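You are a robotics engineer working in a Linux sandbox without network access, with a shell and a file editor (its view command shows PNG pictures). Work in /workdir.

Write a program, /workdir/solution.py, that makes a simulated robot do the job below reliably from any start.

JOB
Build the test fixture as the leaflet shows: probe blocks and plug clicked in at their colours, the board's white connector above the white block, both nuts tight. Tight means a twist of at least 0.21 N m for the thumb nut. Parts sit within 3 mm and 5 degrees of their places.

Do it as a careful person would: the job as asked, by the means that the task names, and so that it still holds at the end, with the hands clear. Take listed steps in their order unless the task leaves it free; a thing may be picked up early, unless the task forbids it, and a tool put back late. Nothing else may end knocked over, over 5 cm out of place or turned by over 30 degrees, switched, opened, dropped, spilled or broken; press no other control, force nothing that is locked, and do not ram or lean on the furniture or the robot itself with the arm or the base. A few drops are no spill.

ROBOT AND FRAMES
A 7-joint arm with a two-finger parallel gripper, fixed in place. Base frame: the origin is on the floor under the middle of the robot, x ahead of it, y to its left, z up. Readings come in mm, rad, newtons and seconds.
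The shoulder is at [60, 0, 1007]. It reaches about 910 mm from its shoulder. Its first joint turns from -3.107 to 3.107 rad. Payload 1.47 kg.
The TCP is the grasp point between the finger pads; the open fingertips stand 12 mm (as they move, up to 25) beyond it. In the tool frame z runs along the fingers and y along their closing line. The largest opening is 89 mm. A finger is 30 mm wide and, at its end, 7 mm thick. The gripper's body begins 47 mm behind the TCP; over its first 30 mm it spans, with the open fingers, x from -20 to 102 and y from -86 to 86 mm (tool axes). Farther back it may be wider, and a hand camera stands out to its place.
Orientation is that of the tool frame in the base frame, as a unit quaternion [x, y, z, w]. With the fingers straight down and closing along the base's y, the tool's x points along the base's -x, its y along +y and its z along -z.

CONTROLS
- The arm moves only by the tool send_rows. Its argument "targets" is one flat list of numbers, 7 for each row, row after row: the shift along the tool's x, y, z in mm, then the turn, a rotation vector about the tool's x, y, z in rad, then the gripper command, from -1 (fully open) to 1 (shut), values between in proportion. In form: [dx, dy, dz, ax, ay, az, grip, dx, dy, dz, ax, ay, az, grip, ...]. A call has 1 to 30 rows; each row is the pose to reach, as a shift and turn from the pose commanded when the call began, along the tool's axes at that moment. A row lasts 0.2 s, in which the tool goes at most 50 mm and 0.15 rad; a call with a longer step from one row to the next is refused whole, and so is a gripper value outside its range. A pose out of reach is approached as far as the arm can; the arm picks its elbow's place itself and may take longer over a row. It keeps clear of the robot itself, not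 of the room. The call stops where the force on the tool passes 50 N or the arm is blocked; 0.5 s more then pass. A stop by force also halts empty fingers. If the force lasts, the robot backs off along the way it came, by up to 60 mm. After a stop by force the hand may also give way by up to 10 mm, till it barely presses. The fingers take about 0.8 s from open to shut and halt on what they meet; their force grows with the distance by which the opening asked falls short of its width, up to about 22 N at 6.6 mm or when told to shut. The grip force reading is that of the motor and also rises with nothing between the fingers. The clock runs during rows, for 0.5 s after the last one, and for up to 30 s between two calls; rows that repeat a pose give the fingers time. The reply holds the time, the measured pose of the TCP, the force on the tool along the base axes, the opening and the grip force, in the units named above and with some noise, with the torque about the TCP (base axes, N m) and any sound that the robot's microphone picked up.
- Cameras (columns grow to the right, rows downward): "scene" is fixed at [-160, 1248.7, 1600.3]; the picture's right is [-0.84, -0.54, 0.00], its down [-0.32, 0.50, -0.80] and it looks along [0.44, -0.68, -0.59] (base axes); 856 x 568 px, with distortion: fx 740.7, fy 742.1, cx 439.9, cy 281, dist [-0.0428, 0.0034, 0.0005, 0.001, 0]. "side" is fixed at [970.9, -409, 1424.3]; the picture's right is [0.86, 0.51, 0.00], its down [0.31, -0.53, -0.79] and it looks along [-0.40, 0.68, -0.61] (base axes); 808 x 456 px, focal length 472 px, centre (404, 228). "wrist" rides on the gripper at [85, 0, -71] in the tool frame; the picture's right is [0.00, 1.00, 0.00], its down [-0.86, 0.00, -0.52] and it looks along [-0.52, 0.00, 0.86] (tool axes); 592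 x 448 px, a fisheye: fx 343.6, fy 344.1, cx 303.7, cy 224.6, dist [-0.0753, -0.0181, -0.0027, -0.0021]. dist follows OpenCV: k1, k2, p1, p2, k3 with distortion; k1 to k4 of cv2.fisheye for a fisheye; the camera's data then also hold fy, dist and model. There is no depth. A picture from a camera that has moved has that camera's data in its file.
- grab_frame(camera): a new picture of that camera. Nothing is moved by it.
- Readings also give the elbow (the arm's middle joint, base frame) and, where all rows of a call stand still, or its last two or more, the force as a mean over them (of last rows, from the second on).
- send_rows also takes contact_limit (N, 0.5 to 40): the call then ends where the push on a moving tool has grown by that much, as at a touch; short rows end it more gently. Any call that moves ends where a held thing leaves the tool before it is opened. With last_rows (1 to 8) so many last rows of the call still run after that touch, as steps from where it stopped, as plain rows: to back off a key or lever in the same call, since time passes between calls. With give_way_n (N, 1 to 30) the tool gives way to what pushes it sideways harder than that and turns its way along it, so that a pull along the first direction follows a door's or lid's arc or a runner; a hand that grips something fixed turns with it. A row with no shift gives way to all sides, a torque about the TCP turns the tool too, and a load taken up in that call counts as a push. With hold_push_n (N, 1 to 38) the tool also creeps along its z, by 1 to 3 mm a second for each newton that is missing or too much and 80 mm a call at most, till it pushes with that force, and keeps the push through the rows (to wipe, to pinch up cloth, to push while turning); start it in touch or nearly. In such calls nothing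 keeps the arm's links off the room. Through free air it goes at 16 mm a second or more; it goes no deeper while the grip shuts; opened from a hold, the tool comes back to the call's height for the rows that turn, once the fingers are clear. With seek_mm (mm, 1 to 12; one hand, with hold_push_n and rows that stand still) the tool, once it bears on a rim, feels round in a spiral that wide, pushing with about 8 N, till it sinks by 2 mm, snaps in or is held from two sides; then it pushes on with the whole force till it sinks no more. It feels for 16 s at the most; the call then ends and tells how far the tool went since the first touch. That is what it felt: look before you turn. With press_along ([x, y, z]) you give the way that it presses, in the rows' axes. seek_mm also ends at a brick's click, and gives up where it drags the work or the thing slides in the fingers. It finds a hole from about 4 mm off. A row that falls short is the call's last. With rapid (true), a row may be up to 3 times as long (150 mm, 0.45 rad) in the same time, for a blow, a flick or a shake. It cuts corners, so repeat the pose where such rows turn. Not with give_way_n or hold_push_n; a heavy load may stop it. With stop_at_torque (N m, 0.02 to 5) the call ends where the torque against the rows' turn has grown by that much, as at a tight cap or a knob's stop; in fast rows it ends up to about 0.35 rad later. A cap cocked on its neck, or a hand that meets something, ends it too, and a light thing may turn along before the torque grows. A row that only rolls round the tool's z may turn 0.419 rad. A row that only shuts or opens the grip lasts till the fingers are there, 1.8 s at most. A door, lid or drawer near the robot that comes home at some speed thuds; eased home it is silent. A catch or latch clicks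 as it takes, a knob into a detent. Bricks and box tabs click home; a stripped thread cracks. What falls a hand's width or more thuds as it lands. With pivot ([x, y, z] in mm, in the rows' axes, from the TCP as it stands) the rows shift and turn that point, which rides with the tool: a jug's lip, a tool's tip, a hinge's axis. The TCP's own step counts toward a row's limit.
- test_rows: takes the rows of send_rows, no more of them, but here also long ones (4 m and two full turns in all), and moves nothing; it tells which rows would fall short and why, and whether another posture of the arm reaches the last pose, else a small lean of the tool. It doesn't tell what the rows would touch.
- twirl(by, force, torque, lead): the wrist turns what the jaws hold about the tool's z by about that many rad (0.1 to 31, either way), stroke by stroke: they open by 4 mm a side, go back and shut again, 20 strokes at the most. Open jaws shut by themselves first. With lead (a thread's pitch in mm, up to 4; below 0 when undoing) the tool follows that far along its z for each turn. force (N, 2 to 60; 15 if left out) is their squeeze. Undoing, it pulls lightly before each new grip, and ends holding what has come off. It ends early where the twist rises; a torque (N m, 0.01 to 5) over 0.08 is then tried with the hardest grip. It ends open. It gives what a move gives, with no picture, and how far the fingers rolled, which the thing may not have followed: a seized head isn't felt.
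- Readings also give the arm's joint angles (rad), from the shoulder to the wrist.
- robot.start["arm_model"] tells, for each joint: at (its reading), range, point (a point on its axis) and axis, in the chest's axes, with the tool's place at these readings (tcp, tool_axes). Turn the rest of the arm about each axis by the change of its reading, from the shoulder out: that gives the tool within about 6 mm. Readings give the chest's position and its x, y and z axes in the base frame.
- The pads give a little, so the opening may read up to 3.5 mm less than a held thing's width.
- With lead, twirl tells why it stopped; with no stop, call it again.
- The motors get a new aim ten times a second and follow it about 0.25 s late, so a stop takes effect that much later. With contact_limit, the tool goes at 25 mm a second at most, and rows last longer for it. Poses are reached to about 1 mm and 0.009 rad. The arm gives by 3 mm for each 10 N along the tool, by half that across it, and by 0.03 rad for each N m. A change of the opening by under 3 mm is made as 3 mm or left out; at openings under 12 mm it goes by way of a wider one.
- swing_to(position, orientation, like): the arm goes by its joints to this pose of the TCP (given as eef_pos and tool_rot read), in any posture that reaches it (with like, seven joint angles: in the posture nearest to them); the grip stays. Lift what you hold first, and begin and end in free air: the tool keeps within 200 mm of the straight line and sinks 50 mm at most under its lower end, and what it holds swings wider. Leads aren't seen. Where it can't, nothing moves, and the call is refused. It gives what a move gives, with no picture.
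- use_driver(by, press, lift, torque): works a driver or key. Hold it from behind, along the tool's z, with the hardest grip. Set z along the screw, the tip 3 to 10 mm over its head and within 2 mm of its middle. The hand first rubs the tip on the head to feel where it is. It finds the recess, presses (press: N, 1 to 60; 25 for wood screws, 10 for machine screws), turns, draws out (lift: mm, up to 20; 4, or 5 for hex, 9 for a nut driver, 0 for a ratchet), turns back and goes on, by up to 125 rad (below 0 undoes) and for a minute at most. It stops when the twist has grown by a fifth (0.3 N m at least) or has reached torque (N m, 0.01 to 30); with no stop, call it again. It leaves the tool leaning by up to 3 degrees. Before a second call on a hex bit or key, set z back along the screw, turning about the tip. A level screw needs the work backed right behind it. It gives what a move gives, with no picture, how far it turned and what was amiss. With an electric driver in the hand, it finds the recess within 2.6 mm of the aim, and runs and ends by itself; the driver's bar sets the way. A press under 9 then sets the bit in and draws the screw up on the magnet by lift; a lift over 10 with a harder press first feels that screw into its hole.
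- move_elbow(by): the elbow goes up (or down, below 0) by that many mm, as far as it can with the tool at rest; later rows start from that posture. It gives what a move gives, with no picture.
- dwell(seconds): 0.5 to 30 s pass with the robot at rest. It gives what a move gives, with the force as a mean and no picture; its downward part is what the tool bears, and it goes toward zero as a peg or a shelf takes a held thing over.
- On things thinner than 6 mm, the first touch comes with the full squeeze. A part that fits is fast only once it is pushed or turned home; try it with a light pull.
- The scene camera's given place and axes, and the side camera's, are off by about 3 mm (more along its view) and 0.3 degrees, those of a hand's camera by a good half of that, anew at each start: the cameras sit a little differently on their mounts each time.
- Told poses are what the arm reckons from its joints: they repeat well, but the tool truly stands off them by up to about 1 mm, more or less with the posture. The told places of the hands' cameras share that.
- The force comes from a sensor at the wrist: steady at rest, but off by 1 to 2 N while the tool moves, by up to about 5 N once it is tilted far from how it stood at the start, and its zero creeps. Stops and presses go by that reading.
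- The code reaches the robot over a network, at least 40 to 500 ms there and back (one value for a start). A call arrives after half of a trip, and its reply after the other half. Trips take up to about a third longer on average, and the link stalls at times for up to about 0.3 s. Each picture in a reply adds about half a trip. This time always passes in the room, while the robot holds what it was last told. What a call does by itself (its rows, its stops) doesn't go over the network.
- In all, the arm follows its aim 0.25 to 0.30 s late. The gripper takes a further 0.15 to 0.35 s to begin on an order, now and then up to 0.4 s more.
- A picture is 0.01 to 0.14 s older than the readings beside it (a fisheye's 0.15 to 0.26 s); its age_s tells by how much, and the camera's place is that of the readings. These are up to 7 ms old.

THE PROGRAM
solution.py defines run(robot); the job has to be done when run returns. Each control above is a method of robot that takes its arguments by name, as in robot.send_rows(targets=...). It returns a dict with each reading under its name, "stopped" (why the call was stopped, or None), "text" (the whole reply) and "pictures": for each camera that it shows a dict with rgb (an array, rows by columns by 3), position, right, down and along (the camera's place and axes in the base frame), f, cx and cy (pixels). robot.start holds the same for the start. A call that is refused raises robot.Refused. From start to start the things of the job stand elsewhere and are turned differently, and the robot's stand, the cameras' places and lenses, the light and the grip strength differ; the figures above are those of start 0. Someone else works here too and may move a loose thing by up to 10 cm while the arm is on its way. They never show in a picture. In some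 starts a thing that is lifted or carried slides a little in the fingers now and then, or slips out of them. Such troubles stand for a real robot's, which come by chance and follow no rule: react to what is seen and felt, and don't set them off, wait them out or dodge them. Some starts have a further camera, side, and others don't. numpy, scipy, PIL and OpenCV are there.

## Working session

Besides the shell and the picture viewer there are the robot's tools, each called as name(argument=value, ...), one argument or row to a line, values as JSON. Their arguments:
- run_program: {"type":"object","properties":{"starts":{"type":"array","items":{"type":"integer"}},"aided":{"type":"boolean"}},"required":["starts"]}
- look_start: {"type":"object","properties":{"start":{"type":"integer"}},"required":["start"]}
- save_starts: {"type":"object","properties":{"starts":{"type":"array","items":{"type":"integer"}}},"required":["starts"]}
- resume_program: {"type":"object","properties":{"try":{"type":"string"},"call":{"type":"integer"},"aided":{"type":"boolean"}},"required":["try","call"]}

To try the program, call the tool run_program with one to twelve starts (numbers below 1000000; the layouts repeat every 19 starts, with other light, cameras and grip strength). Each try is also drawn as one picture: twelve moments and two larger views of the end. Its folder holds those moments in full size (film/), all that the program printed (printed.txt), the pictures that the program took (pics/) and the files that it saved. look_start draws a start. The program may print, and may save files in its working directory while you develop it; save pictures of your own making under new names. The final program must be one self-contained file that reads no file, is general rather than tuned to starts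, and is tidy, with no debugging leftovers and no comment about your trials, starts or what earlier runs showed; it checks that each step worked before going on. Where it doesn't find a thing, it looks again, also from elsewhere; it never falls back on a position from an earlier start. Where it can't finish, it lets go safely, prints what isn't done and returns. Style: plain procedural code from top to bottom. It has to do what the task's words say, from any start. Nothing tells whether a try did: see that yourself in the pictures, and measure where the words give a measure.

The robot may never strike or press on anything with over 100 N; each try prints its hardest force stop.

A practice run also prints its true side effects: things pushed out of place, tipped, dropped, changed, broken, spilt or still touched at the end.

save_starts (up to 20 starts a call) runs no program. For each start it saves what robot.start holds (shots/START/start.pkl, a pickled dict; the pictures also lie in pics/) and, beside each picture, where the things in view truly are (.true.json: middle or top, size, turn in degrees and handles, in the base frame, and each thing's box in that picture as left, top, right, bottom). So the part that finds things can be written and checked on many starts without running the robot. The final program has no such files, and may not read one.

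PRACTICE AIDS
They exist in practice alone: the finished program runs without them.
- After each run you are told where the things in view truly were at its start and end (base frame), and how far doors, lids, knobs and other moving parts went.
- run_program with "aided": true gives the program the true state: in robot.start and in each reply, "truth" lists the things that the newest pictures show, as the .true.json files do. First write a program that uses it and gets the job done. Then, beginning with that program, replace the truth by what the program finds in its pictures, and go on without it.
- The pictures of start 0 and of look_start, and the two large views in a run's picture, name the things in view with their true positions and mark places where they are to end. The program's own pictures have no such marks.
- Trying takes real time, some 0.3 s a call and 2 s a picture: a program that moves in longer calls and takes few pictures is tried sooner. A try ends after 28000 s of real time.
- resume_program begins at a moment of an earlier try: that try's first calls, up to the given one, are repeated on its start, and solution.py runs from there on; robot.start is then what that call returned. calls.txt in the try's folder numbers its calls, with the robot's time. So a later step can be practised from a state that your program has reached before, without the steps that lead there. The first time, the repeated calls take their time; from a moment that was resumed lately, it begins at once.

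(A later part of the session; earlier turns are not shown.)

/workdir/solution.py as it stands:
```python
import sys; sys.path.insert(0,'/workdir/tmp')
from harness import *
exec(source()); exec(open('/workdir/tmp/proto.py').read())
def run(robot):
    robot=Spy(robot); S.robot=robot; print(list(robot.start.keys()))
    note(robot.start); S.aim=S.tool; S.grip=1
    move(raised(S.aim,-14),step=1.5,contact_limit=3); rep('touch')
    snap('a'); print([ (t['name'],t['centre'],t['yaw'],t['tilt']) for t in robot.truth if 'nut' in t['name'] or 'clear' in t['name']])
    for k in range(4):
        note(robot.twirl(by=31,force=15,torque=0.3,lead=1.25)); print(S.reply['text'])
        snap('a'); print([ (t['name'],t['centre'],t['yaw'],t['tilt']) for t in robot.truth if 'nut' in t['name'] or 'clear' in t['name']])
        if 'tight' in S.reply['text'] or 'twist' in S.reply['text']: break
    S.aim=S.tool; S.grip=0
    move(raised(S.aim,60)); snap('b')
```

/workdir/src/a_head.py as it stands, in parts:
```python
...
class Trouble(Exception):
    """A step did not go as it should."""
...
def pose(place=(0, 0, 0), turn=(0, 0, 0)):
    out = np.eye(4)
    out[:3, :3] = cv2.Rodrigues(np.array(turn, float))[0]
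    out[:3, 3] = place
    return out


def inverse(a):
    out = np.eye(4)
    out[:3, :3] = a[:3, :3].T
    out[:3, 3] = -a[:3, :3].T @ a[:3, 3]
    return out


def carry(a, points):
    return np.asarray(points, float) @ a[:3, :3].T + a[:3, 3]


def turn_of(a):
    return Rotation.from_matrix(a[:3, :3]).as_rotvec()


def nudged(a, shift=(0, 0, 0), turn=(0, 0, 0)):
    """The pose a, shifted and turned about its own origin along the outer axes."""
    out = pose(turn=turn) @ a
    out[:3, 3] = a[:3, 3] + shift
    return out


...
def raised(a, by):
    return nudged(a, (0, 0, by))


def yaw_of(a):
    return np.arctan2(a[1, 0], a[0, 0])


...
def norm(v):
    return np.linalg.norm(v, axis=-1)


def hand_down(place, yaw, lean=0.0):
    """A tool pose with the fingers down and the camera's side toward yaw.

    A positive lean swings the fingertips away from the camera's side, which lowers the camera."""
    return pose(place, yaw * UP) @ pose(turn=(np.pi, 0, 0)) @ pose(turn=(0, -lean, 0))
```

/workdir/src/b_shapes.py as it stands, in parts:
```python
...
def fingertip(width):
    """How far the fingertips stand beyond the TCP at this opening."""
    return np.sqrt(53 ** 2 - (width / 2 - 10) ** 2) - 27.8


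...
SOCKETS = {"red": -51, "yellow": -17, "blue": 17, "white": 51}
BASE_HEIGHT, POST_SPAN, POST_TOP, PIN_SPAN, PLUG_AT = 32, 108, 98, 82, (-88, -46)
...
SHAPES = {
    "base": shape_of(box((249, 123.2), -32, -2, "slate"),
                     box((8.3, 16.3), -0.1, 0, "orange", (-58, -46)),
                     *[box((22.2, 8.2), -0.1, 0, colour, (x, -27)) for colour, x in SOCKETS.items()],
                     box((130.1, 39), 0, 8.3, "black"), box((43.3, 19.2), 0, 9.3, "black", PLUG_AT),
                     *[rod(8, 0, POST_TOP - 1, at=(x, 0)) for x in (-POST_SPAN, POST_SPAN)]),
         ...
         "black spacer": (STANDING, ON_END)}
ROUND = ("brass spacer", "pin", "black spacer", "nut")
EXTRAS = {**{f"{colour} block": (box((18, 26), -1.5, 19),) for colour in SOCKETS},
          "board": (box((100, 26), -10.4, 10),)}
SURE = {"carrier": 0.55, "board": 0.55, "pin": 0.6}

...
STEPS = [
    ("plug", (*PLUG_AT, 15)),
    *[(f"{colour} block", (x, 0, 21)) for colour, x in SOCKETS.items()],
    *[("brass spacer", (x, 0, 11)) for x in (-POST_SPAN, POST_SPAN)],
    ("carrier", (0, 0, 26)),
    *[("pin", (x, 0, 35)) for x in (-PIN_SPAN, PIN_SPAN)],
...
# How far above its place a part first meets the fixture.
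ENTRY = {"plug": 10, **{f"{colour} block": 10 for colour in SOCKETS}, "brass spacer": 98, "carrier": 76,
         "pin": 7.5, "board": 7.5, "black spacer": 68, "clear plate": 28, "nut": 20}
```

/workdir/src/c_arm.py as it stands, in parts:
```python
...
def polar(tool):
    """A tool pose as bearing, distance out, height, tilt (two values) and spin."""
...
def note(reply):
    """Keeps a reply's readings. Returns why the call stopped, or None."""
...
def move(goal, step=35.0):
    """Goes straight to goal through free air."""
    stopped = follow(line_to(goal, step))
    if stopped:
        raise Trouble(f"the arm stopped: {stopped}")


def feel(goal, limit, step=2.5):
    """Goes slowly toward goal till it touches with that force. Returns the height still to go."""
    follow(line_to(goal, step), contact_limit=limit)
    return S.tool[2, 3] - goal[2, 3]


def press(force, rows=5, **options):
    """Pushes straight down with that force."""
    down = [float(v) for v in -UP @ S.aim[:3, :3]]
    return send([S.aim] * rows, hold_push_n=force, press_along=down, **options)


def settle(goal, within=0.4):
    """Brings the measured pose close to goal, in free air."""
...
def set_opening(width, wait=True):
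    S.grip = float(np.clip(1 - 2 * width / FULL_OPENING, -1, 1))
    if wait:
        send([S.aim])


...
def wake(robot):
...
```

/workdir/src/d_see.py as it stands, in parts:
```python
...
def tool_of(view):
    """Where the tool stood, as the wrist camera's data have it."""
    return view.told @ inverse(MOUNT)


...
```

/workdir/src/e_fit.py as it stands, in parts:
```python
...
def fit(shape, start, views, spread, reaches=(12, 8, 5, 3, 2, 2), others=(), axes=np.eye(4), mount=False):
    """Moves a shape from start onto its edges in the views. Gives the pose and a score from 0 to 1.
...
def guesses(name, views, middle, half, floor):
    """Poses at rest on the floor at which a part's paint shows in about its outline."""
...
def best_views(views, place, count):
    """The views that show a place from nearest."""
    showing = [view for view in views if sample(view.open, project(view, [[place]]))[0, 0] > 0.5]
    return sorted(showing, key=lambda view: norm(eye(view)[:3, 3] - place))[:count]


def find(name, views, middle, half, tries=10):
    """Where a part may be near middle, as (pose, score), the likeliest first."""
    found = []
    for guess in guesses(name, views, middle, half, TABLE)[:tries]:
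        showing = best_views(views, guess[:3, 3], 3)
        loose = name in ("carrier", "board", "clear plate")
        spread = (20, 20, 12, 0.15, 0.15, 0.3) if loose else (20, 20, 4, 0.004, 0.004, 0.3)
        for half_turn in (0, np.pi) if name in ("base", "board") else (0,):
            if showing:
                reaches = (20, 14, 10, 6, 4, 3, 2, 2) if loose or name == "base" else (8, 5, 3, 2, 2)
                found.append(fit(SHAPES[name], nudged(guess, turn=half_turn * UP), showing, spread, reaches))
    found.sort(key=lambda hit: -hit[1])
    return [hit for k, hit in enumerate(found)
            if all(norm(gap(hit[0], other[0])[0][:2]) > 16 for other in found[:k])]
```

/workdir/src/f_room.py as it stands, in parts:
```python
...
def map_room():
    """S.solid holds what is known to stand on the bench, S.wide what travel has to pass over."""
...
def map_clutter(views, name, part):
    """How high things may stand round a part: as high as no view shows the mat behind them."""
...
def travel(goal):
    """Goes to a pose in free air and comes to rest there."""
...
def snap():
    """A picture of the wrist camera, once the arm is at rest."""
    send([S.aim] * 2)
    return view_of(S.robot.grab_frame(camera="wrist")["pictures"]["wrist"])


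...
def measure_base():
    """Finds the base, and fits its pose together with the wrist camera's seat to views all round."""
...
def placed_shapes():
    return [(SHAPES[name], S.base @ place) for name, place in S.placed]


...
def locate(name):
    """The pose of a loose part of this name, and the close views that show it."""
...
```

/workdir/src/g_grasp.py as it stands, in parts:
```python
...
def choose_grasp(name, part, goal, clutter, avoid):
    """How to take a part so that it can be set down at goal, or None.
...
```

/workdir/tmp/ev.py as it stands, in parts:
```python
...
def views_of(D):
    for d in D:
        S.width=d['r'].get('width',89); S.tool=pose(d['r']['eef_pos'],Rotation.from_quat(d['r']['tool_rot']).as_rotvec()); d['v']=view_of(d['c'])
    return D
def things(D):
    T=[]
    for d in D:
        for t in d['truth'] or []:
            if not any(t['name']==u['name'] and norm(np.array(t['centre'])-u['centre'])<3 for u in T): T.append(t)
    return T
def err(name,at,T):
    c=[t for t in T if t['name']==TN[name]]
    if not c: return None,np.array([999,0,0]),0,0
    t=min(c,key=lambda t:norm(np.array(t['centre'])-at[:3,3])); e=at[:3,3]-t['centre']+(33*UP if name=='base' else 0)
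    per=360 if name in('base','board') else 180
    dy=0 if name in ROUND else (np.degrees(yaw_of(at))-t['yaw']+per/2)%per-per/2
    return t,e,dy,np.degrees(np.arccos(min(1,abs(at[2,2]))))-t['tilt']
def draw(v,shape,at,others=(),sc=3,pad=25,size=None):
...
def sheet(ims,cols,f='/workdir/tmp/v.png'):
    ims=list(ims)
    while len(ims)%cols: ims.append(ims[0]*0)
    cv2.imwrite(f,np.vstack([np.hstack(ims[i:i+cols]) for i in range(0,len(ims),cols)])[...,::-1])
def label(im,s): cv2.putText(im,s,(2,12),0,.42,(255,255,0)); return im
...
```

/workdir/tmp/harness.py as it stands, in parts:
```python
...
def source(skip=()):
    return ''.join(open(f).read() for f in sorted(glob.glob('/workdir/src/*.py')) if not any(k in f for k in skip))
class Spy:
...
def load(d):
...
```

View /workdir/tmp/v.png

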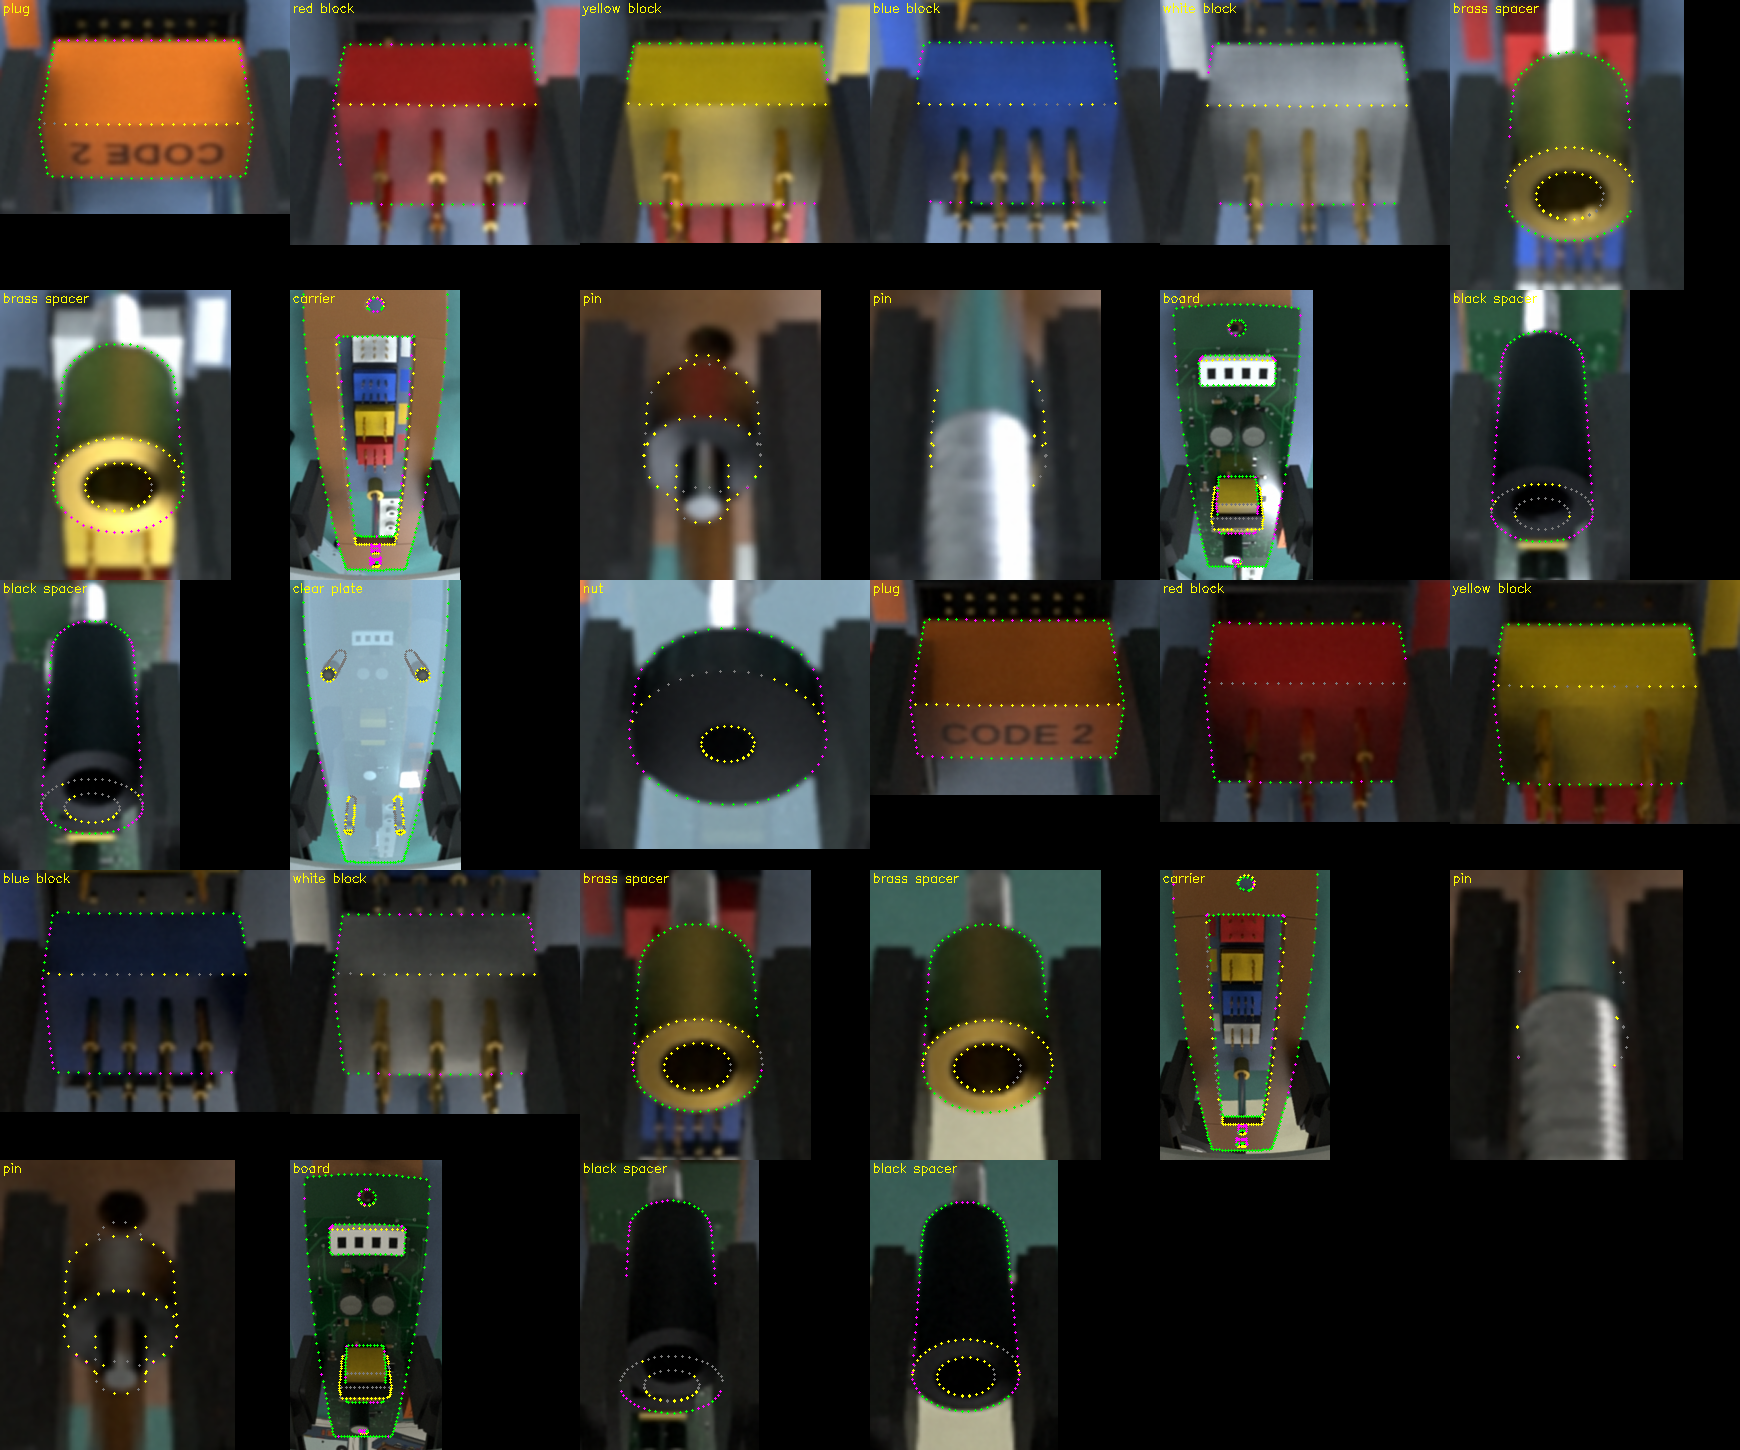

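```bash
cd /workdir; cat > src/h_build.py <<'E'


# ---------------------------------------------------------------- taking a part

def holding(part):
    """The tool's pose that puts the held part at this pose."""
    return part @ inverse(S.held.pose)


def take(name, part, views, plan):
    """Has a last look at a part from just above, grips it and lifts it."""
    hover = raised(plan.take, CLUTTER)
    travel(hover)
    settle(hover)
    view = snap()
    if fit(SHAPES[name], part, [view], (2, 2, 1, 0.02, 0.02, 0.03), (5, 3, 2))[1] < 0.3:
        raise Trouble(f"the {name} is no longer where it was")
    tool = refit(name, part, views + [view]) @ inverse(part) @ plan.take
    set_opening(plan.opening)
    move(raised(tool, 30))
    if feel(tool, 7, step=5) > 2.5:
        raise Trouble(f"the fingers met something on the way to the {name}")
    set_opening(0)
    if abs(S.width - plan.width + 0.5) > 3.5:
        set_opening(plan.opening)
        raise Trouble(f"the {name} was not gripped as planned")
    held = plan.held.copy()
    held[[0, 2], 3] = (inverse(S.tool) @ tool @ plan.held)[[0, 2], 3]
    S.held = SimpleNamespace(name=name, width=S.width, pose=held, origin=S.tool @ held)
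    move(raised(S.aim, 30), step=10)


def look_in_hand():
    """Corrects the held part's pose where it has slid in the fingers. Gives the picture."""
    view, shape = snap(), SHAPES[S.held.name]
    tool, others = tool_of(view), [(SHAPES["base"], S.base), *placed_shapes()]
    part = tool @ S.held.pose
    _, unmoved = fit(shape, part, [view], (0.7, 0.2, 0.7, 0.005, 0.01, 0.005), (5, 3, 2, 2), others, tool)
    starts = [nudged(part, tool[:3, :3] @ (x, 0, z), pitch * tool[:3, 1]) for x, z, pitch in
              ((0, 0, 0), (0, 6, 0), (5, 0, 0), (-5, 0, 0), (0, 3, 0.2), (0, 3, -0.2))]
    fits = [fit(shape, start, [view], (5, 0.2, 5, 0.01, 0.15, 0.005), (20, 14, 8, 5, 3, 2, 2), others, tool)
            for start in starts]
    slid, score = max(fits, key=lambda found: found[1])
    if score > max(unmoved + 0.15, 0.5):
        S.held.pose = inverse(tool) @ slid
    return view


def let_go():
    """Opens the fingers a little and lifts them off."""
    S.held = None
    set_opening(min(S.width + RELEASE, FULL_OPENING))
    move(raised(S.aim, 20), step=10)
    move(raised(S.aim, 40))


def set_down(place):
    """Sets the held part down at a free place of the bench."""
    travel(holding(raised(place, 30)))
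    feel(holding(raised(place, -4)), 4)
    S.leads[S.held.name].insert(0, place[:3, 3])
    let_go()


# ---------------------------------------------------------------- fitting a part in

def above(goal):
    """How far the held part is above goal."""
    return (S.tool @ S.held.pose)[2, 3] - goal[2, 3]


def click_in(goal):
    """Pushes a block or the plug into its socket. Tells whether it clicked home."""
    S.heard = ""
    feel(holding(raised(goal, -3)), 4, step=2)
    press(25, seek_mm=4)
    return "snap" in S.heard and above(goal) < 3


def slide_on(goal, entry, rest):
    """Lowers a part past the rim at entry to the height rest, feeling for the hole where it has to."""
    feel(holding(raised(goal, max(entry - 8, rest - 2))), 3, step=2)
    if above(goal) > max(entry - 5, rest + 2.5):
        press(8, seek_mm=4)
    if above(goal) > max(entry - 4, rest + 3):
        return False
    for _ in range(2):
        if above(goal) > rest + 1:
            feel(raised(S.aim, rest - 2 - above(goal)), 6, step=4)
    return above(goal) < rest + 2


def insert(name, goal):
    """Brings the held part to goal and lets go of it there."""
    foot = SHAPES[name].points[:, 2].min()
    over = raised(goal, S.base[2, 3] + POST_TOP + HEADROOM + 4 - goal[2, 3] - foot)
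    for _ in range(3):
        travel(holding(over))
        look_in_hand()
        move(holding(over))
        move(holding(raised(goal, ENTRY[name] + 7)))
        settle(holding(raised(goal, ENTRY[name] + 7)), 0.3)
        if click_in(goal) if name in CLICKS else slide_on(goal, ENTRY[name], THREAD * (name == "nut")):
            return
        move(raised(S.aim, ENTRY[name] + 12 - above(goal)), step=8)
    raise Trouble(f"the {name} did not go in")


def tighten(goal):
    """Screws down the nut that the fingers are round, till it is tight."""
    S.held = None
    set_opening(S.width + RELEASE)
    settle(hand_down((*goal[:2, 3], S.tool[2, 3]), yaw_of(S.tool)), 0.3)
    begin = S.tool[2, 3]
    for _ in range(5):
        stopped = note(S.robot.twirl(by=31, force=15, torque=NUT_TORQUE, lead=NUT_PITCH))
        S.aim = S.tool
        S.grip = 1 - 2 * S.width / FULL_OPENING
        if "torque asked" in (stopped or ""):
            return begin - S.tool[2, 3] > THREAD - 2.5
    return False


def build_in(name, place):
    """One step of the leaflet: finds a part, takes it and fits it, trying again where that fails."""
    avoid = []
    for _ in range(6):
        try:
            part, views = locate(name)
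            clutter = map_clutter(views + best_views(S.survey, part[:3, 3], 3), name, part)
            plan = choose_grasp(name, part, S.base @ place, clutter, avoid)
            if plan is None:
                raise Trouble(f"no way to grip the {name} was found")
            avoid.append(plan.take)
            S.leads[name].insert(0, part[:3, 3])
            take(name, part, views, plan)
            S.leads[name].pop(0)
            insert(name, plan.goal)
            if name == "nut" and not tighten(plan.goal):
                raise Trouble("the nut did not run down")
            let_go()
            S.placed.append((name, place))
            return map_room()
        except Trouble as trouble:
            print(f"{trouble}; trying again")
            if S.held:
                set_down(S.held.origin)
    raise Trouble(f"the {name} could not be fitted")


def run(robot):
    wake(robot)
    S.mount_error, S.mat_tint = np.eye(4), np.array([4.6, -MAT_REDNESS, -0.05])
    S.base, S.leaflet, S.placed, S.leads = None, None, [], {}
    map_room()
    try:
        note(robot.move_elbow(by=250))
        measure_base()
        for name, place in STEPS:
            build_in(name, pose(place))
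        print("The fixture is built.")
    except (Trouble, robot.Refused) as trouble:
        print(f"Stopped: {trouble}. Not done:", ", ".join(name for name, _ in STEPS[len(S.placed):]))
E
python - <<'E'
s=open('/workdir/src/e_fit.py').read()
s=s.replace('''            if all(norm(gap(hit[0], other[0])[0][:2]) > 16 for other in found[:k])]
''','''            if all(norm(gap(hit[0], other[0])[0][:2]) > 16 for other in found[:k])]


def refit(name, part, views):
    """A loose part's pose, fitted to more views. One that is about on the table is put right on it."""
    foot = carry(part, SHAPES[name].points)[:, 2].min() - TABLE
    if name in PLATES:
        return fit(SHAPES[name], part, views, (3, 3, 3, 0.03, 0.03, 0.05), (4, 3, 2, 2))[0]
    start, play = (raised(part, -foot), 0.2) if abs(foot) < 2 else (part, 2)
    return fit(SHAPES[name], start, views, (3, 3, play, 0.002, 0.002, 0.05), (4, 3, 2, 2))[0]
''').replace('name in ("carrier", "board", "clear plate")','name in PLATES')
open('/workdir/src/e_fit.py','w').write(s)
s=open('/workdir/src/b_shapes.py').read()
s=s.replace('''ROUND = ("brass spacer", "pin", "black spacer", "nut")
''','''ROUND = ("brass spacer", "pin", "black spacer", "nut")
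PLATES = ("carrier", "board", "clear plate")
CLICKS = ("plug", *[f"{colour} block" for colour in SOCKETS])
''').replace('''ENTRY = {"plug": 10, **{f"{colour} block": 10 for colour in SOCKETS}, "brass spacer": 98, "carrier": 76,
         "pin": 7.5, "board": 7.5, "black spacer": 68, "clear plate": 28, "nut": 20}
''','''ENTRY = {**dict.fromkeys(CLICKS, 10), "brass spacer": 98, "carrier": 76, "pin": 7.5, "board": 7.5,
         "black spacer": 68, "clear plate": 28, "nut": 20}
THREAD, NUT_PITCH, NUT_TORQUE = 7, 1.25, 0.3  # a nut slides on till it is THREAD above its place
''')
open('/workdir/src/b_shapes.py','w').write(s)
E
cat > tmp/tail.py <<'E'


# ======== dev tail
import sys as _sys, time as _time, pickle as _pk
_sys.path.insert(0,'/workdir/tmp')
from harness import Spy
TN={'base':'fixture base','plug':'orange coding plug','brass spacer':'short brass spacer','carrier':'brown carrier plate','pin':'locating pin','board':'sample board','black spacer':'long black spacer','clear plate':'clear pressure plate','nut':'thumb nut',**{c+' block':c+' probe block' for c in SOCKETS}}
_LOG=[]; _STATE=[]
def log(*a):
    if not _LOG: _LOG.append(open('log.txt','w'))
    print(f"[{S.robot.n} {S.robot.last.get('time_s',0):.0f}s]",*a,file=_LOG[0],flush=True)
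def _true(name,at):
    c=[t for t in S.robot.truth or [] if t['name']==TN[name]]
    if not c: return 'no truth'
    t=min(c,key=lambda t:norm(np.array(t['centre'])-at[:3,3]))
    return f"err {at[:3,3]-t['centre']} tilt {np.degrees(np.arccos(min(1,abs(at[2,2])))):.0f}/{t['tilt']} dyaw {0 if name in ROUND else (np.degrees(yaw_of(at))-t['yaw']+90)%180-90:.1f}"
def _keep(what,**k):
    _STATE.append(dict(what=what,pic=len(S.robot.meta)-1,call=S.robot.n,base=S.base,placed=list(S.placed),mount=S.mount_error,leaflet=S.leaflet,held=None if not S.held else dict(vars(S.held)),**k)); _pk.dump(_STATE,open('state.pkl','wb'))
def _wrap(name,after=None,before=None,tag=None):
    f=globals()[name]
    def g(*a,**k):
        old=S.robot.tag
        if tag: S.robot.tag=tag(*a)
        b=before(*a,**k) if before else None
        try: r=f(*a,**k)
        except Trouble as t:
            log('!!',name,t); raise
        finally: S.robot.tag=old
        if after: after(r,b,*a,**k)
        return r
    globals()[name]=g
def _st(): r=S.robot.last; return f"F {np.array(r['force'])} w {S.width} {(r.get('stopped') or '')[:90]} {r.get('heard') or ''}"
def _rel(): return '' if not S.held or S.base is None else f"part {carry(inverse(S.base),(S.tool@S.held.pose)[:3,3])}"
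_wrap('survey',lambda r,b,*a:log('survey',len(S.survey)),tag=lambda *a:'survey')
_wrap('measure_base',lambda r,b:(log('base',S.base[:3,3],_true('base',raised(S.base,33)),'leaflet',None if S.leaflet is None else S.leaflet[:2,3]),_keep('base')),tag=lambda:'base')
_wrap('locate',lambda r,b,n:(log('located',n,r[0][:3,3],_true(n,r[0])),_keep('located',name=n,part=r[0])),tag=lambda n:'look '+n)
_wrap('choose_grasp',lambda p,b,n,*a:log('plan',None if p is None else f"cost {p.cost:.1f} w {p.width}/{p.opening} tip {carry(inverse(p.held),(0,0,fingertip(p.width)))} lean {np.degrees(np.arccos(np.clip(-p.held[2,2],-1,1))):.0f} spin {polar(p.take)[5]:.1f} t {_time.process_time()-b:.1f}"),lambda *a:_time.process_time())
_wrap('refit',lambda r,b,n,p,v:(log('refit',gap(p,r)[0],_true(n,r),f'hover {fit(SHAPES[n],p,v[-1:],(2,2,1,.02,.02,.03),(5,3,2))[1]:.2f}'),_keep('hover',name=n,part=r)))
_wrap('take',lambda r,b,*a:log('taken',_st()),tag=lambda n,*a:'hover '+n)
def _lih(r,b):
    d=inverse(b)@S.held.pose
    log('inhand',_true(S.held.name,S.tool@b),'' if np.allclose(b,S.held.pose) else f'SLID {S.held.pose[:3,3]-b[:3,3]} {np.degrees(turn_of(d))} '+_true(S.held.name,S.tool@S.held.pose)); _keep('inhand',before=b)
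_wrap('look_in_hand',_lih,lambda:S.held.pose.copy(),tag=lambda:'held '+S.held.name)
_wrap('feel',lambda r,b,*a,**k:log('  feel',f'left {r:.1f}',_rel(),_st()))
_wrap('press',lambda r,b,*a,**k:log('  press',_rel(),_st()))
_wrap('tighten',lambda r,b,*a:log('tighten',r,S.tool[:3,3],_st()))
_wrap('travel'); _wrap('insert'); _wrap('set_down',lambda r,b,*a:log('set down'))
_wrap('build_in',lambda r,b,n,p:log('== done',n))
_run=run
def run(robot):
    spy=Spy(robot); S.robot=spy; t0=_time.time()
    _run(spy)
    print('calls',spy.n,'pics',len(spy.meta),'time',spy.last.get('time_s'),'real',round(_time.time()-t0))
E
cat > tmp/mk.py <<'E'
import sys; sys.path.insert(0,'/workdir/tmp')
from harness import source
s=source()
if 'final' not in sys.argv: s+=open('/workdir/tmp/tail.py').read()
for f in sys.argv[1:]:
    if f.endswith('.py'): s+=open(f).read()
open('/workdir/solution.py','w').write(s); compile(s,'solution.py','exec'); print(len(s.splitlines()),'lines')
E
python tmp/mk.py; grep -n "mat_tint" -r tmp/*.py | head -3
```

```text
1266 lines
```

run_program(
  starts=[6],
  aided=true,
)

```text
start 6: the program ran to its end; ended at 2895 s after 2053 calls; force stops 0; side effects: none; picture: runs/015_start6/film.png
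truly, at the start (base frame, mm): fixture base middle [506.0, -100.0, 805.0], turned -90.0 degrees; brown carrier plate middle [456.0, -372.0, 756.0], turned -90.0 degrees; sample board middle [541.0, -390.0, 764.0], turned -90.0 degrees; clear pressure plate middle [580.0, 262.0, 757.0], turned -68.0 degrees; short brass spacer middle [455.0, 406.0, 751.0], turned 107.0 degrees; long black spacer middle [382.0, -114.0, 760.0], turned 123.0 degrees; locating pin middle [275.0, 3.0, 752.0], turned -24.0 degrees; short brass spacer middle [551.0, 82.0, 751.0], turned 0.0 degrees; long black spacer middle [616.0, -40.0, 760.0], turned -86.0 degrees; locating pin middle [422.0, 75.0, 752.0], turned 24.0 degrees; red probe block middle [366.0, 155.0, 759.0], turned 150.0 degrees; yellow probe block middle [351.0, -13.0, 759.0], turned 84.0 degrees; blue probe block middle [422.0, 307.0, 759.0], turned 25.0 degrees; white probe block middle [363.0, 213.0, 759.0], turned -38.0 degrees; orange coding plug middle [358.0, -345.0, 753.0], turned -37.0 degrees; thumb nut middle [345.0, -289.0, 748.0], turned 145.0 degrees
truly, at the end (base frame, mm): fixture base middle [506.0, -100.0, 805.0], turned -90.0 degrees; brown carrier plate middle [506.0, -100.0, 798.0], turned -90.0 degrees; sample board middle [506.0, -100.0, 824.0], turned -90.0 degrees; clear pressure plate middle [506.0, -101.0, 833.0], turned 90.0 degrees; short brass spacer middle [506.0, 8.0, 783.0], turned 68.0 degrees; long black spacer middle [507.0, 8.0, 822.0], turned 141.0 degrees; locating pin middle [506.0, -183.0, 807.0], turned -115.0 degrees; short brass spacer middle [506.0, -209.0, 783.0], turned -44.0 degrees; long black spacer middle [506.0, -208.0, 822.0], turned -68.0 degrees; red probe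 block middle [506.0, -49.0, 793.0], turned 90.0 degrees; yellow probe block middle [506.0, -83.0, 793.0], turned -90.0 degrees; blue probe block middle [506.0, -117.0, 793.0], turned 90.0 degrees; white probe block middle [506.0, -151.0, 793.0], turned 90.0 degrees; orange coding plug middle [460.0, -12.0, 787.0], turned 90.0 degrees; thumb nut middle [345.0, -289.0, 748.0], turned 145.0 degrees; thumb nut middle [320.0, -445.0, 748.0], turned 61.0 degrees
no nut was found; trying again
no nut was found; trying again
no nut was found; trying again
no nut was found; trying again
no nut was found; trying again
no nut was found; trying again
Stopped: the nut could not be fitted. Not done: nut, nut
calls 2053 pics 531 time 2894.8 real 3388
```

```bash
cd /workdir/runs/015_start6; ls; head -130 log.txt | cut -c1-220
```

```text
calls.txt
film
film.png
log.txt
meta.pkl
pics
printed.txt
solution.py
state.pkl
[46 68s] survey 13
[64 105s] base [506.59 -99.64 771.99] err [ 0.59  0.36 -0.01] tilt 0/0 dyaw 0.0 leaflet [ 696.08 -169.46]
[72 122s] located plug [ 358.65 -345.44  754.08] err [ 0.65 -0.44  1.08] tilt 0/0 dyaw 0.6
[72 122s] plan cost 2.0 w 38/54 tip [-0.   0.   0.5] lean 15 spin -1.4 t 0.6
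[80 134s] refit [-0.12  0.31 -0.84] err [ 0.52 -0.13  0.23] tilt 0/0 dyaw 0.5 hover 0.99
[83 139s]   feel left -0.3  F [0.2 0.  0.1] w 54.0  
[85 143s] taken F [ 0.1 -0.3 -0.9] w 38.2  
[89 151s] inhand err [0.2  0.6  0.51] tilt 0/0 dyaw 0.0 
[96 160s]   feel left 11.5 part [-87.86 -46.14  23.52] F [-0.2 -0.6  0.9] w 38.2 stopped in row 6: the force on the tool changed by as much as was asked; the commanded pos 
[97 164s]   press part [-88.02 -46.35  15.15] F [ 0.5 -0.5  1.8] w 38.2 stopped in row 5: it sank and bears again, or is held from two sides; the commanded pose i snap
[100 169s] == done plug
[107 178s] located red block [366.54 155.25 759.8 ] err [0.54 0.25 0.8 ] tilt 0/0 dyaw -0.0
[107 178s] plan cost 2.3 w 34/50 tip [ 0.  0. -8.] lean 0 spin -1.0 t 0.4
[111 185s] refit [-0.63  0.09 -0.48] err [-0.09  0.34  0.32] tilt 0/0 dyaw -0.4 hover 0.94
[114 191s]   feel left -0.1  F [ 0.  -0.2  0.1] w 49.7  
[116 194s] taken F [ 0.2 -0.2  0. ] w 33.8  
[120 199s] inhand err [-0.05  0.64 -0.08] tilt 0/0 dyaw 0.0 
[127 209s]   feel left 7.5 part [-50.8   -0.04  25.53] F [0.3 0.  0.2] w 33.8 stopped in row 8: the force on the tool changed by as much as was asked; the commanded pos 
[128 212s]   press part [-51.25  -0.19  21.33] F [ 0.   0.5 -1.2] w 33.8 stopped in row 5: it sank and bears again, or is held from two sides; the commanded pose i snap
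[131 216s] == done red block
[138 227s] located yellow block [351.11 -12.19 759.68] err [0.11 0.81 0.68] tilt 0/0 dyaw 0.1
[138 227s] plan cost 2.4 w 34/50 tip [ 0.  0. -8.] lean 0 spin 1.5 t 0.4
[143 236s] refit [ 0.15 -0.18 -0.28] err [0.26 0.63 0.4 ] tilt 0/0 dyaw 0.2 hover 0.97
[146 241s]   feel left 0.2  F [ 0.  -0.1  0.1] w 50.0  
[148 244s] taken F [ 0.3 -0.4 -0.3] w 33.8  
[153 253s] inhand err [0.58 1.37 1.1 ] tilt 0/0 dyaw 0.2 
[157 260s]   feel left 7.3 part [-17.23  -0.03  25.31] F [ 0.1  0.3 -0.2] w 33.8 stopped in row 8: the force on the tool changed by as much as was asked; the commanded pos 
[158 268s]   press part [-17.38  -0.55  21.11] F [ 2.3 -0.1 -0.1] w 33.8 stopped in row 5: it sank and bears again, or is held from two sides; the commanded pose i snap
[161 272s] == done yellow block
[168 285s] located blue block [422.11 307.36 759.52] err [0.11 0.36 0.52] tilt 0/0 dyaw 0.2
[168 285s] plan cost 2.3 w 34/50 tip [ 0.  0. -8.] lean 0 spin -0.3 t 0.3
[176 295s] refit [-0.2  -0.01 -0.13] err [-0.09  0.34  0.39] tilt 0/0 dyaw 0.3 hover 0.94
[179 301s]   feel left 0.5  F [ 0.4 -0.1 -0.2] w 50.0  
[181 304s] taken F [ 0.4 -0.2 -0.1] w 33.8  
[185 310s] inhand err [0.15 1.33 0.88] tilt 0/0 dyaw -0.2 
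[192 320s]   feel left 4.9 part [16.89 -0.16 22.89] F [-0.1  0.2  0.6] w 33.8 stopped in row 10: the force on the tool changed by as much as was asked; the commanded po 
[193 330s]   press part [16.59 -0.22 21.2 ] F [1.2 0.2 0.9] w 33.8 stopped in row 5: it sank and bears again, or is held from two sides; the commanded pose i snap
[196 334s] == done blue block
[204 346s] located white block [363.38 213.6  760.4 ] err [0.38 0.6  1.4 ] tilt 0/0 dyaw -0.2
[204 346s] plan cost 2.4 w 34/50 tip [ 0.  0. -8.] lean 0 spin -1.3 t 0.4
[211 356s] refit [-0.36  0.13 -0.99] err [0.02 0.73 0.41] tilt 0/0 dyaw -0.1 hover 0.97
[214 362s]   feel left 0.4  F [ 0.   0.3 -0.2] w 49.7  
[216 365s] taken F [-0.2  0.  -0.3] w 33.8  
[220 372s] inhand err [0.72 0.21 0.71] tilt 0/1 dyaw -0.2 
[227 382s]   feel left 7.4 part [50.55  0.15 25.41] F [ 0.1  0.1 -0.1] w 33.8 stopped in row 8: the force on the tool changed by as much as was asked; the commanded pos 
[228 392s]   press part [50.96 -0.41 21.52] F [0.  0.2 0.4] w 33.8 stopped in row 5: it sank and bears again, or is held from two sides; the commanded pose i snap
[231 396s] == done white block
[239 408s] located brass spacer [454.37 406.84 750.59] err [-0.63  0.84 -0.41] tilt 0/0 dyaw 0.0
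[239 408s] plan cost 2.8 w 18/34 tip [ 0.   0.  -1.5] lean 23 spin -0.0 t 0.7
[247 419s] refit [0.01 0.   0.4 ] err [-0.62  0.84 -0.01] tilt 0/0 dyaw 0.0 hover 0.95
[250 425s]   feel left -0.4  F [ 0.  -0.3 -0.1] w 33.5  
[252 428s] taken F [ 0.  -0.2 -0.5] w 16.9  
[256 434s] inhand err [ 1.8   0.7  -0.12] tilt 0/0 dyaw 0.0 
[263 444s]   feel left 0.2 part [-108.07    0.15  101.3 ] F [ 0.2  0.4 -0.3] w 16.9  
[264 449s]   feel left 2.2 part [-108.08    0.05   11.  ] F [-0.8 -0.1  3.3] w 16.9  
[267 453s] == done brass spacer
[274 463s] located brass spacer [551.87  83.09 750.27] err [ 0.87  1.09 -0.73] tilt 0/0 dyaw 0.0
[274 463s] plan cost 2.8 w 18/34 tip [ 0.   0.  -1.5] lean 23 spin 0.1 t 0.6
[282 474s] refit [-0.03  0.06  0.67] err [ 0.84  1.15 -0.05] tilt 0/0 dyaw 0.0 hover 0.58
[285 480s]   feel left 0.8  F [-0.1 -0.1 -0.2] w 33.5  
[287 483s] taken F [ 0.   0.1 -0.4] w 17.6  
[291 488s] inhand err [ 0.91  0.09 -0.33] tilt 0/0 dyaw 0.0 
[298 498s]   feel left -0.1 part [108.01   0.33 100.93] F [-0.3  0.2 -0.2] w 17.3  
[299 504s]   feel left 1.7 part [108.29   0.48  10.77] F [-0.7  0.6  2.3] w 17.3  
[302 508s] == done brass spacer
[311 520s] located carrier [ 457.06 -371.65  756.05] err [1.06 0.35 0.05] tilt 0/0 dyaw 0.0
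[311 520s] plan cost 2.4 w 56/72 tip [-10.   0.  -4.] lean 0 spin -0.8 t 0.8
[319 532s] refit [-0.11  0.15 -0.04] err [0.95 0.5  0.01] tilt 0/0 dyaw 0.0 hover 0.60
[322 538s]   feel left -0.2  F [ 0.1 -0.1  0. ] w 72.0  
[324 541s] taken F [-0.2 -0.4 -1. ] w 56.2  
[329 548s] inhand err [0.52 0.68 0.52] tilt 0/0 dyaw 0.4 
[336 558s]   feel left -0.2 part [-0.45 -0.17 93.76] F [ 0.3 -0.2 -0.9] w 56.2  
[337 560s]   feel left 55.1 part [-0.3  -0.07 79.38] F [-0.5  0.4 -0.7] w 56.2 stopped in row 6: the force on the tool changed by as much as was asked; the commanded pos 
[338 564s]   feel left 2.6 part [-0.04  0.21 26.4 ] F [-1.3 -0.5  3.9] w 56.2  
[341 568s] == done carrier
[436 696s] survey 11
[520 816s] survey 12
[533 838s] located pin [422.73  75.86 752.8 ] err [0.73 0.86 0.8 ] tilt 0/0 dyaw 0.0
[533 838s] plan cost 2.4 w 14/30 tip [ 0.  0. -3.] lean 0 spin 0.1 t 0.3
[541 848s] refit [-0.05  0.02 -0.22] err [0.69 0.88 0.58] tilt 0/0 dyaw 0.0 hover 0.99
[544 854s]   feel left 0.2  F [ 0.  -0.3  0.6] w 29.9  
[546 857s] taken F [ 0.3 -0.1  0. ] w 13.7  
[550 863s] inhand err [-0.33  0.29 -0.03] tilt 0/0 dyaw 0.0 
[557 873s]   feel left 0.4 part [-81.61   0.14  34.89] F [0.1 0.  0.8] w 13.7  
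[560 877s] == done pin
[573 895s] located pin [274.42   3.25 751.21] err [-0.58  0.25 -0.79] tilt 0/0 dyaw 0.0
[573 895s] plan cost 2.9 w 14/30 tip [ 4.  0. -3.] lean 0 spin 0.0 t 0.5
[581 905s] refit [ 0.57 -0.38  1.27] err [-0.01 -0.13  0.48] tilt 0/0 dyaw 0.0 hover 0.97
[584 911s]   feel left -0.4  F [-0.1 -0.1  0.6] w 29.9  
[586 914s] taken F [0.2 0.1 0.4] w 14.0  
[590 920s] inhand err [ 0.67  1.27 -0.2 ] tilt 0/3 dyaw 0.0 
[597 930s]   feel left 0.8 part [82.6   0.41 35.3 ] F [0.  0.2 2.2] w 13.7  
[600 934s] == done pin
[607 944s] located board [ 542.15 -389.82  763.99] err [ 1.15  0.18 -0.01] tilt 1/0 dyaw 0.1
[607 944s] plan cost 1.7 w 22/38 tip [ 0.   0.  -4.5] lean 0 spin 0.7 t 1.1
[615 956s] refit [0.03 0.01 0.17] err [1.18 0.19 0.17] tilt 0/0 dyaw 0.1 hover 0.62
[618 962s]   feel left 0.3  F [ 0.  -0.2  0.4] w 38.2  
[620 965s] taken F [ 0.1  0.2 -0.5] w 22.0  
[624 970s] inhand err [1.09 0.8  0.96] tilt 0/0 dyaw 0.0 
[631 980s]   feel left 1.0 part [-0.03  0.4  52.47] F [ 0.2 -0.2  0.2] w 22.0  
[634 984s] == done board
[641 993s] located black spacer [ 382.65 -114.13  759.98] err [ 0.65 -0.13 -0.02] tilt 0/0 dyaw 0.0
[641 993s] plan cost 1.3 w 18/34 tip [0.  0.  4.5] lean 0 spin 0.0 t 0.1
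[649 1003s] refit [-0.06  0.04  0.12] err [ 0.59 -0.09  0.1 ] tilt 0/0 dyaw 0.0 hover 0.98
[652 1008s]   feel left 0.2  F [ 0.3 -0.2  0.3] w 33.5  
[654 1011s] taken F [ 0.1 -0.1  0.2] w 18.0  
[658 1016s] inhand err [ 0.76  0.92 -0.4 ] tilt 0/1 dyaw 0.0 
[665 1026s]   feel left 0.0 part [-108.35   -0.43  110.01] F [-0.1 -0.6  0.2] w 18.0  
[666 1030s]   feel left 1.8 part [-108.45    0.47   49.81] F [-0.9 -0.2  4.1] w 18.0  
[669 1034s] == done black spacer
[676 1043s] located black spacer [616.57 -39.   759.29] err [ 0.57  1.   -0.71] tilt 0/0 dyaw 0.0
[676 1043s] plan cost 1.3 w 18/34 tip [0.  0.  4.5] lean 0 spin -0.8 t 0.0
[684 1054s] refit [-0.13  0.    0.75] err [0.43 1.   0.03] tilt 0/0 dyaw 0.0 hover 0.94
[687 1059s]   feel left -0.4  F [-0.2 -0.4  0.4] w 33.8  
[689 1062s] taken F [ 0.2 -0.1  0. ] w 18.0  
[693 1067s] inhand err [0.71 0.91 0.33] tilt 0/1 dyaw 0.0 
[700 1077s]   feel left 0.0 part [107.75   0.47 110.03] F [0.1 0.  0.3] w 18.0  
[701 1081s]   feel left 2.3 part [108.25   0.68  50.23] F [-0.3 -0.3  1. ] w 18.0 stopped in row 16: the force on the tool changed by as much as was asked; the commanded po 
[704 1085s] == done black spacer
[711 1096s] located clear plate [579.61 262.78 756.86] err [-0.39  0.78 -0.14] tilt 0/0 dyaw -0.2
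[711 1096s] plan cost 1.2 w 56/72 tip [0.  0.  1.5] lean 0 spin 1.5 t 0.4
[718 1107s] refit [-0.14  0.01  0.2 ] err [-0.53  0.79  0.06] tilt 0/0 dyaw -0.2 hover 0.99
[721 1112s]   feel left -0.4  F [0.1 0.4 0.5] w 71.6  
[723 1116s] taken F [ 0.2 -0.2 -1.4] w 55.4  
[727 1125s] inhand err [ 0.96  1.58 -0.73] tilt 0/1 dyaw 0.4 
[734 1134s]   feel left 0.2 part [ 0.12  0.03 81.17] F [ 0.1 -0.2 -0.7] w 55.4  
[735 1136s]   feel left 10.1 part [ 0.29  0.5  68.97] F [-0.9  0.2  1.8] w 55.4 stopped in row 6: the force on the tool changed by as much as was asked; the commanded pos 
[736 1138s]   feel left 10.0 part [ 0.29  0.4  68.97] F [-0.5  0.2  0.5] w 55.4 stopped in row 3: the force on the tool changed by as much as was asked; the commanded pos 
[741 1143s] inhand err [ 0.8   0.78 -0.43] tilt 0/0 dyaw 0.2 
[748 1153s]   feel left -0.6 part [-0.05  0.07 80.37] F [ 0.1  0.1 -0.8] w 55.4  
```

```bash
cd /workdir/runs/015_start6; sed -n 131,150p log.txt | cut -c1-200; cd /workdir; cat >> tmp/ev.py <<'E'
def load_some(d,idx):
    import json
    meta=pickle.load(open(d+'/meta.pkl','rb'))
    fs=[f for f in sorted(glob.glob(d+'/pics/*.png'),key=lambda f:int(f.split('/')[-1].split('_')[0])) if not f.split('/')[-1].startswith('000')]
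    fs=fs[len(fs)-len(meta):] if len(fs)>len(meta) else fs; out=[]
    for i in (idx if not callable(idx) else [k for k,m in enumerate(meta) if idx(k,m)]):
        c=json.load(open(fs[i][:-3]+'json'))
        for k in('position','right','down','along','dist'):
            if k in c: c[k]=np.array(c[k],float)
        c['rgb']=cv2.imread(fs[i])[...,::-1].copy(); out.append(dict(meta[i],c=c,file=fs[i],i=i))
    return views_of(out)
def restore(st):
    S.base,S.placed,S.mount_error,S.leaflet=st['base'],st['placed'],st['mount'],st['leaflet']
def states(d): return pickle.load(open(d+'/state.pkl','rb'))
E
cat > tmp/t16.py <<'E'
exec(open('/workdir/tmp/ev.py').read())
r='runs/015_start6'; D=load_some(r,lambda k,m:m['tag']=='survey' and k<16 and m['cam']=='wrist'); restore(states(r)[0]); V=[d['v'] for d in D]; T=things(D)
print(len(V),[ (eye(v)[:2,3]).astype(int).tolist() for v in V]); ims=[]
for n in('nut','pin'):
    G=guesses(n,V,np.array([60,0,0]),950,TABLE); print(n,len(G),[(int(err(n,g,T)[1].__abs__().max())) for g in G[:30]])
    for a,s in find(n,V,np.array([60,0,0]),950)[:6]:
        print('  ',a[:3,3],f'{s:.2f}',err(n,a,T)[1]); ims.append(label(draw(best_views(V,a[:3,3],1)[0],SHAPES[n],a,size=250),f'{n} {s:.2f}'))
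sheet(ims,6)
E
python tmp/t16.py
```

```text
[749 1156s]   feel left 7.6 part [-0.21  0.64 67.27] F [ 0.1  0.1 -1.2] w 55.4 stopped in row 6: the force on the tool changed by as much as was asked; the commanded pos 
[750 1157s]   feel left 1.7 part [ 0.29  0.27 60.67] F [-1.2  0.4  2.6] w 55.4  
[753 1161s] == done clear plate
[820 1249s] survey 12
[889 1341s] survey 12
[962 1437s] survey 13
[988 1470s] !! locate no nut was found
[1029 1525s] survey 12
[1098 1616s] survey 12
[1176 1729s] survey 13
[1202 1762s] !! locate no nut was found
[1243 1818s] survey 12
[1312 1909s] survey 12
[1385 2004s] survey 13
[1413 2042s] !! locate no nut was found
[1453 2095s] survey 12
[1521 2185s] survey 12
[1596 2284s] survey 13
[1622 2317s] !! locate no nut was found
[1663 2372s] survey 12
13 [[168, -406], [356, -298], [465, -110], [465, 108], [357, 297], [169, 405], [386, 562], [559, 417], [671, 221], [710, 0], [671, -223], [558, -418], [384, -563]]
nut 57 [157, 1, 523, 715, 161, 279, 243, 283, 113, 203, 427, 763, 139, 201, 615, 615, 273, 235, 491, 493, 567, 665, 625, 621, 621, 617, 593, 207, 373, 197]
   [ 346.03 -289.02  747.15] 0.96 [ 1.03 -0.02 -0.85]
   [ 321.54 -445.49  747.01] 0.94 [ -23.46 -156.49   -0.99]
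   [ 456.83 -315.47  753.26] 0.39 [111.83 -26.47   5.26]
   [946.99 427.32 748.73] 0.37 [601.99 716.32   0.73]
   [463.65  -9.7  750.14] 0.27 [118.65 279.3    2.14]
   [ 138.46 -328.73  748.08] 0.24 [-206.54  -39.73    0.08]
pin 922 [1, 2, 333, 2, 461, 459, 459, 333, 785, 785, 588, 195, 333, 199, 453, 703, 703, 703, 333, 229, 333, 703, 703, 1, 125, 5, 227, 703, 703, 703]
   [275.06   3.2  752.16] 0.92 [0.06 0.2  0.16]
   [423.17  75.67 752.55] 0.90 [1.17 0.67 0.55]
   [ 550.29 -456.06  760.68] 0.56 [ 275.29 -459.06    8.68]
   [ 450.43 -329.8   748.39] 0.51 [ 175.43 -332.8    -3.61]
   [ 467.14 -331.78  747.39] 0.46 [ 192.14 -334.78   -4.61]
   [ 693.64 -780.98  745.75] 0.17 [ 418.64 -783.98   -6.25]
```

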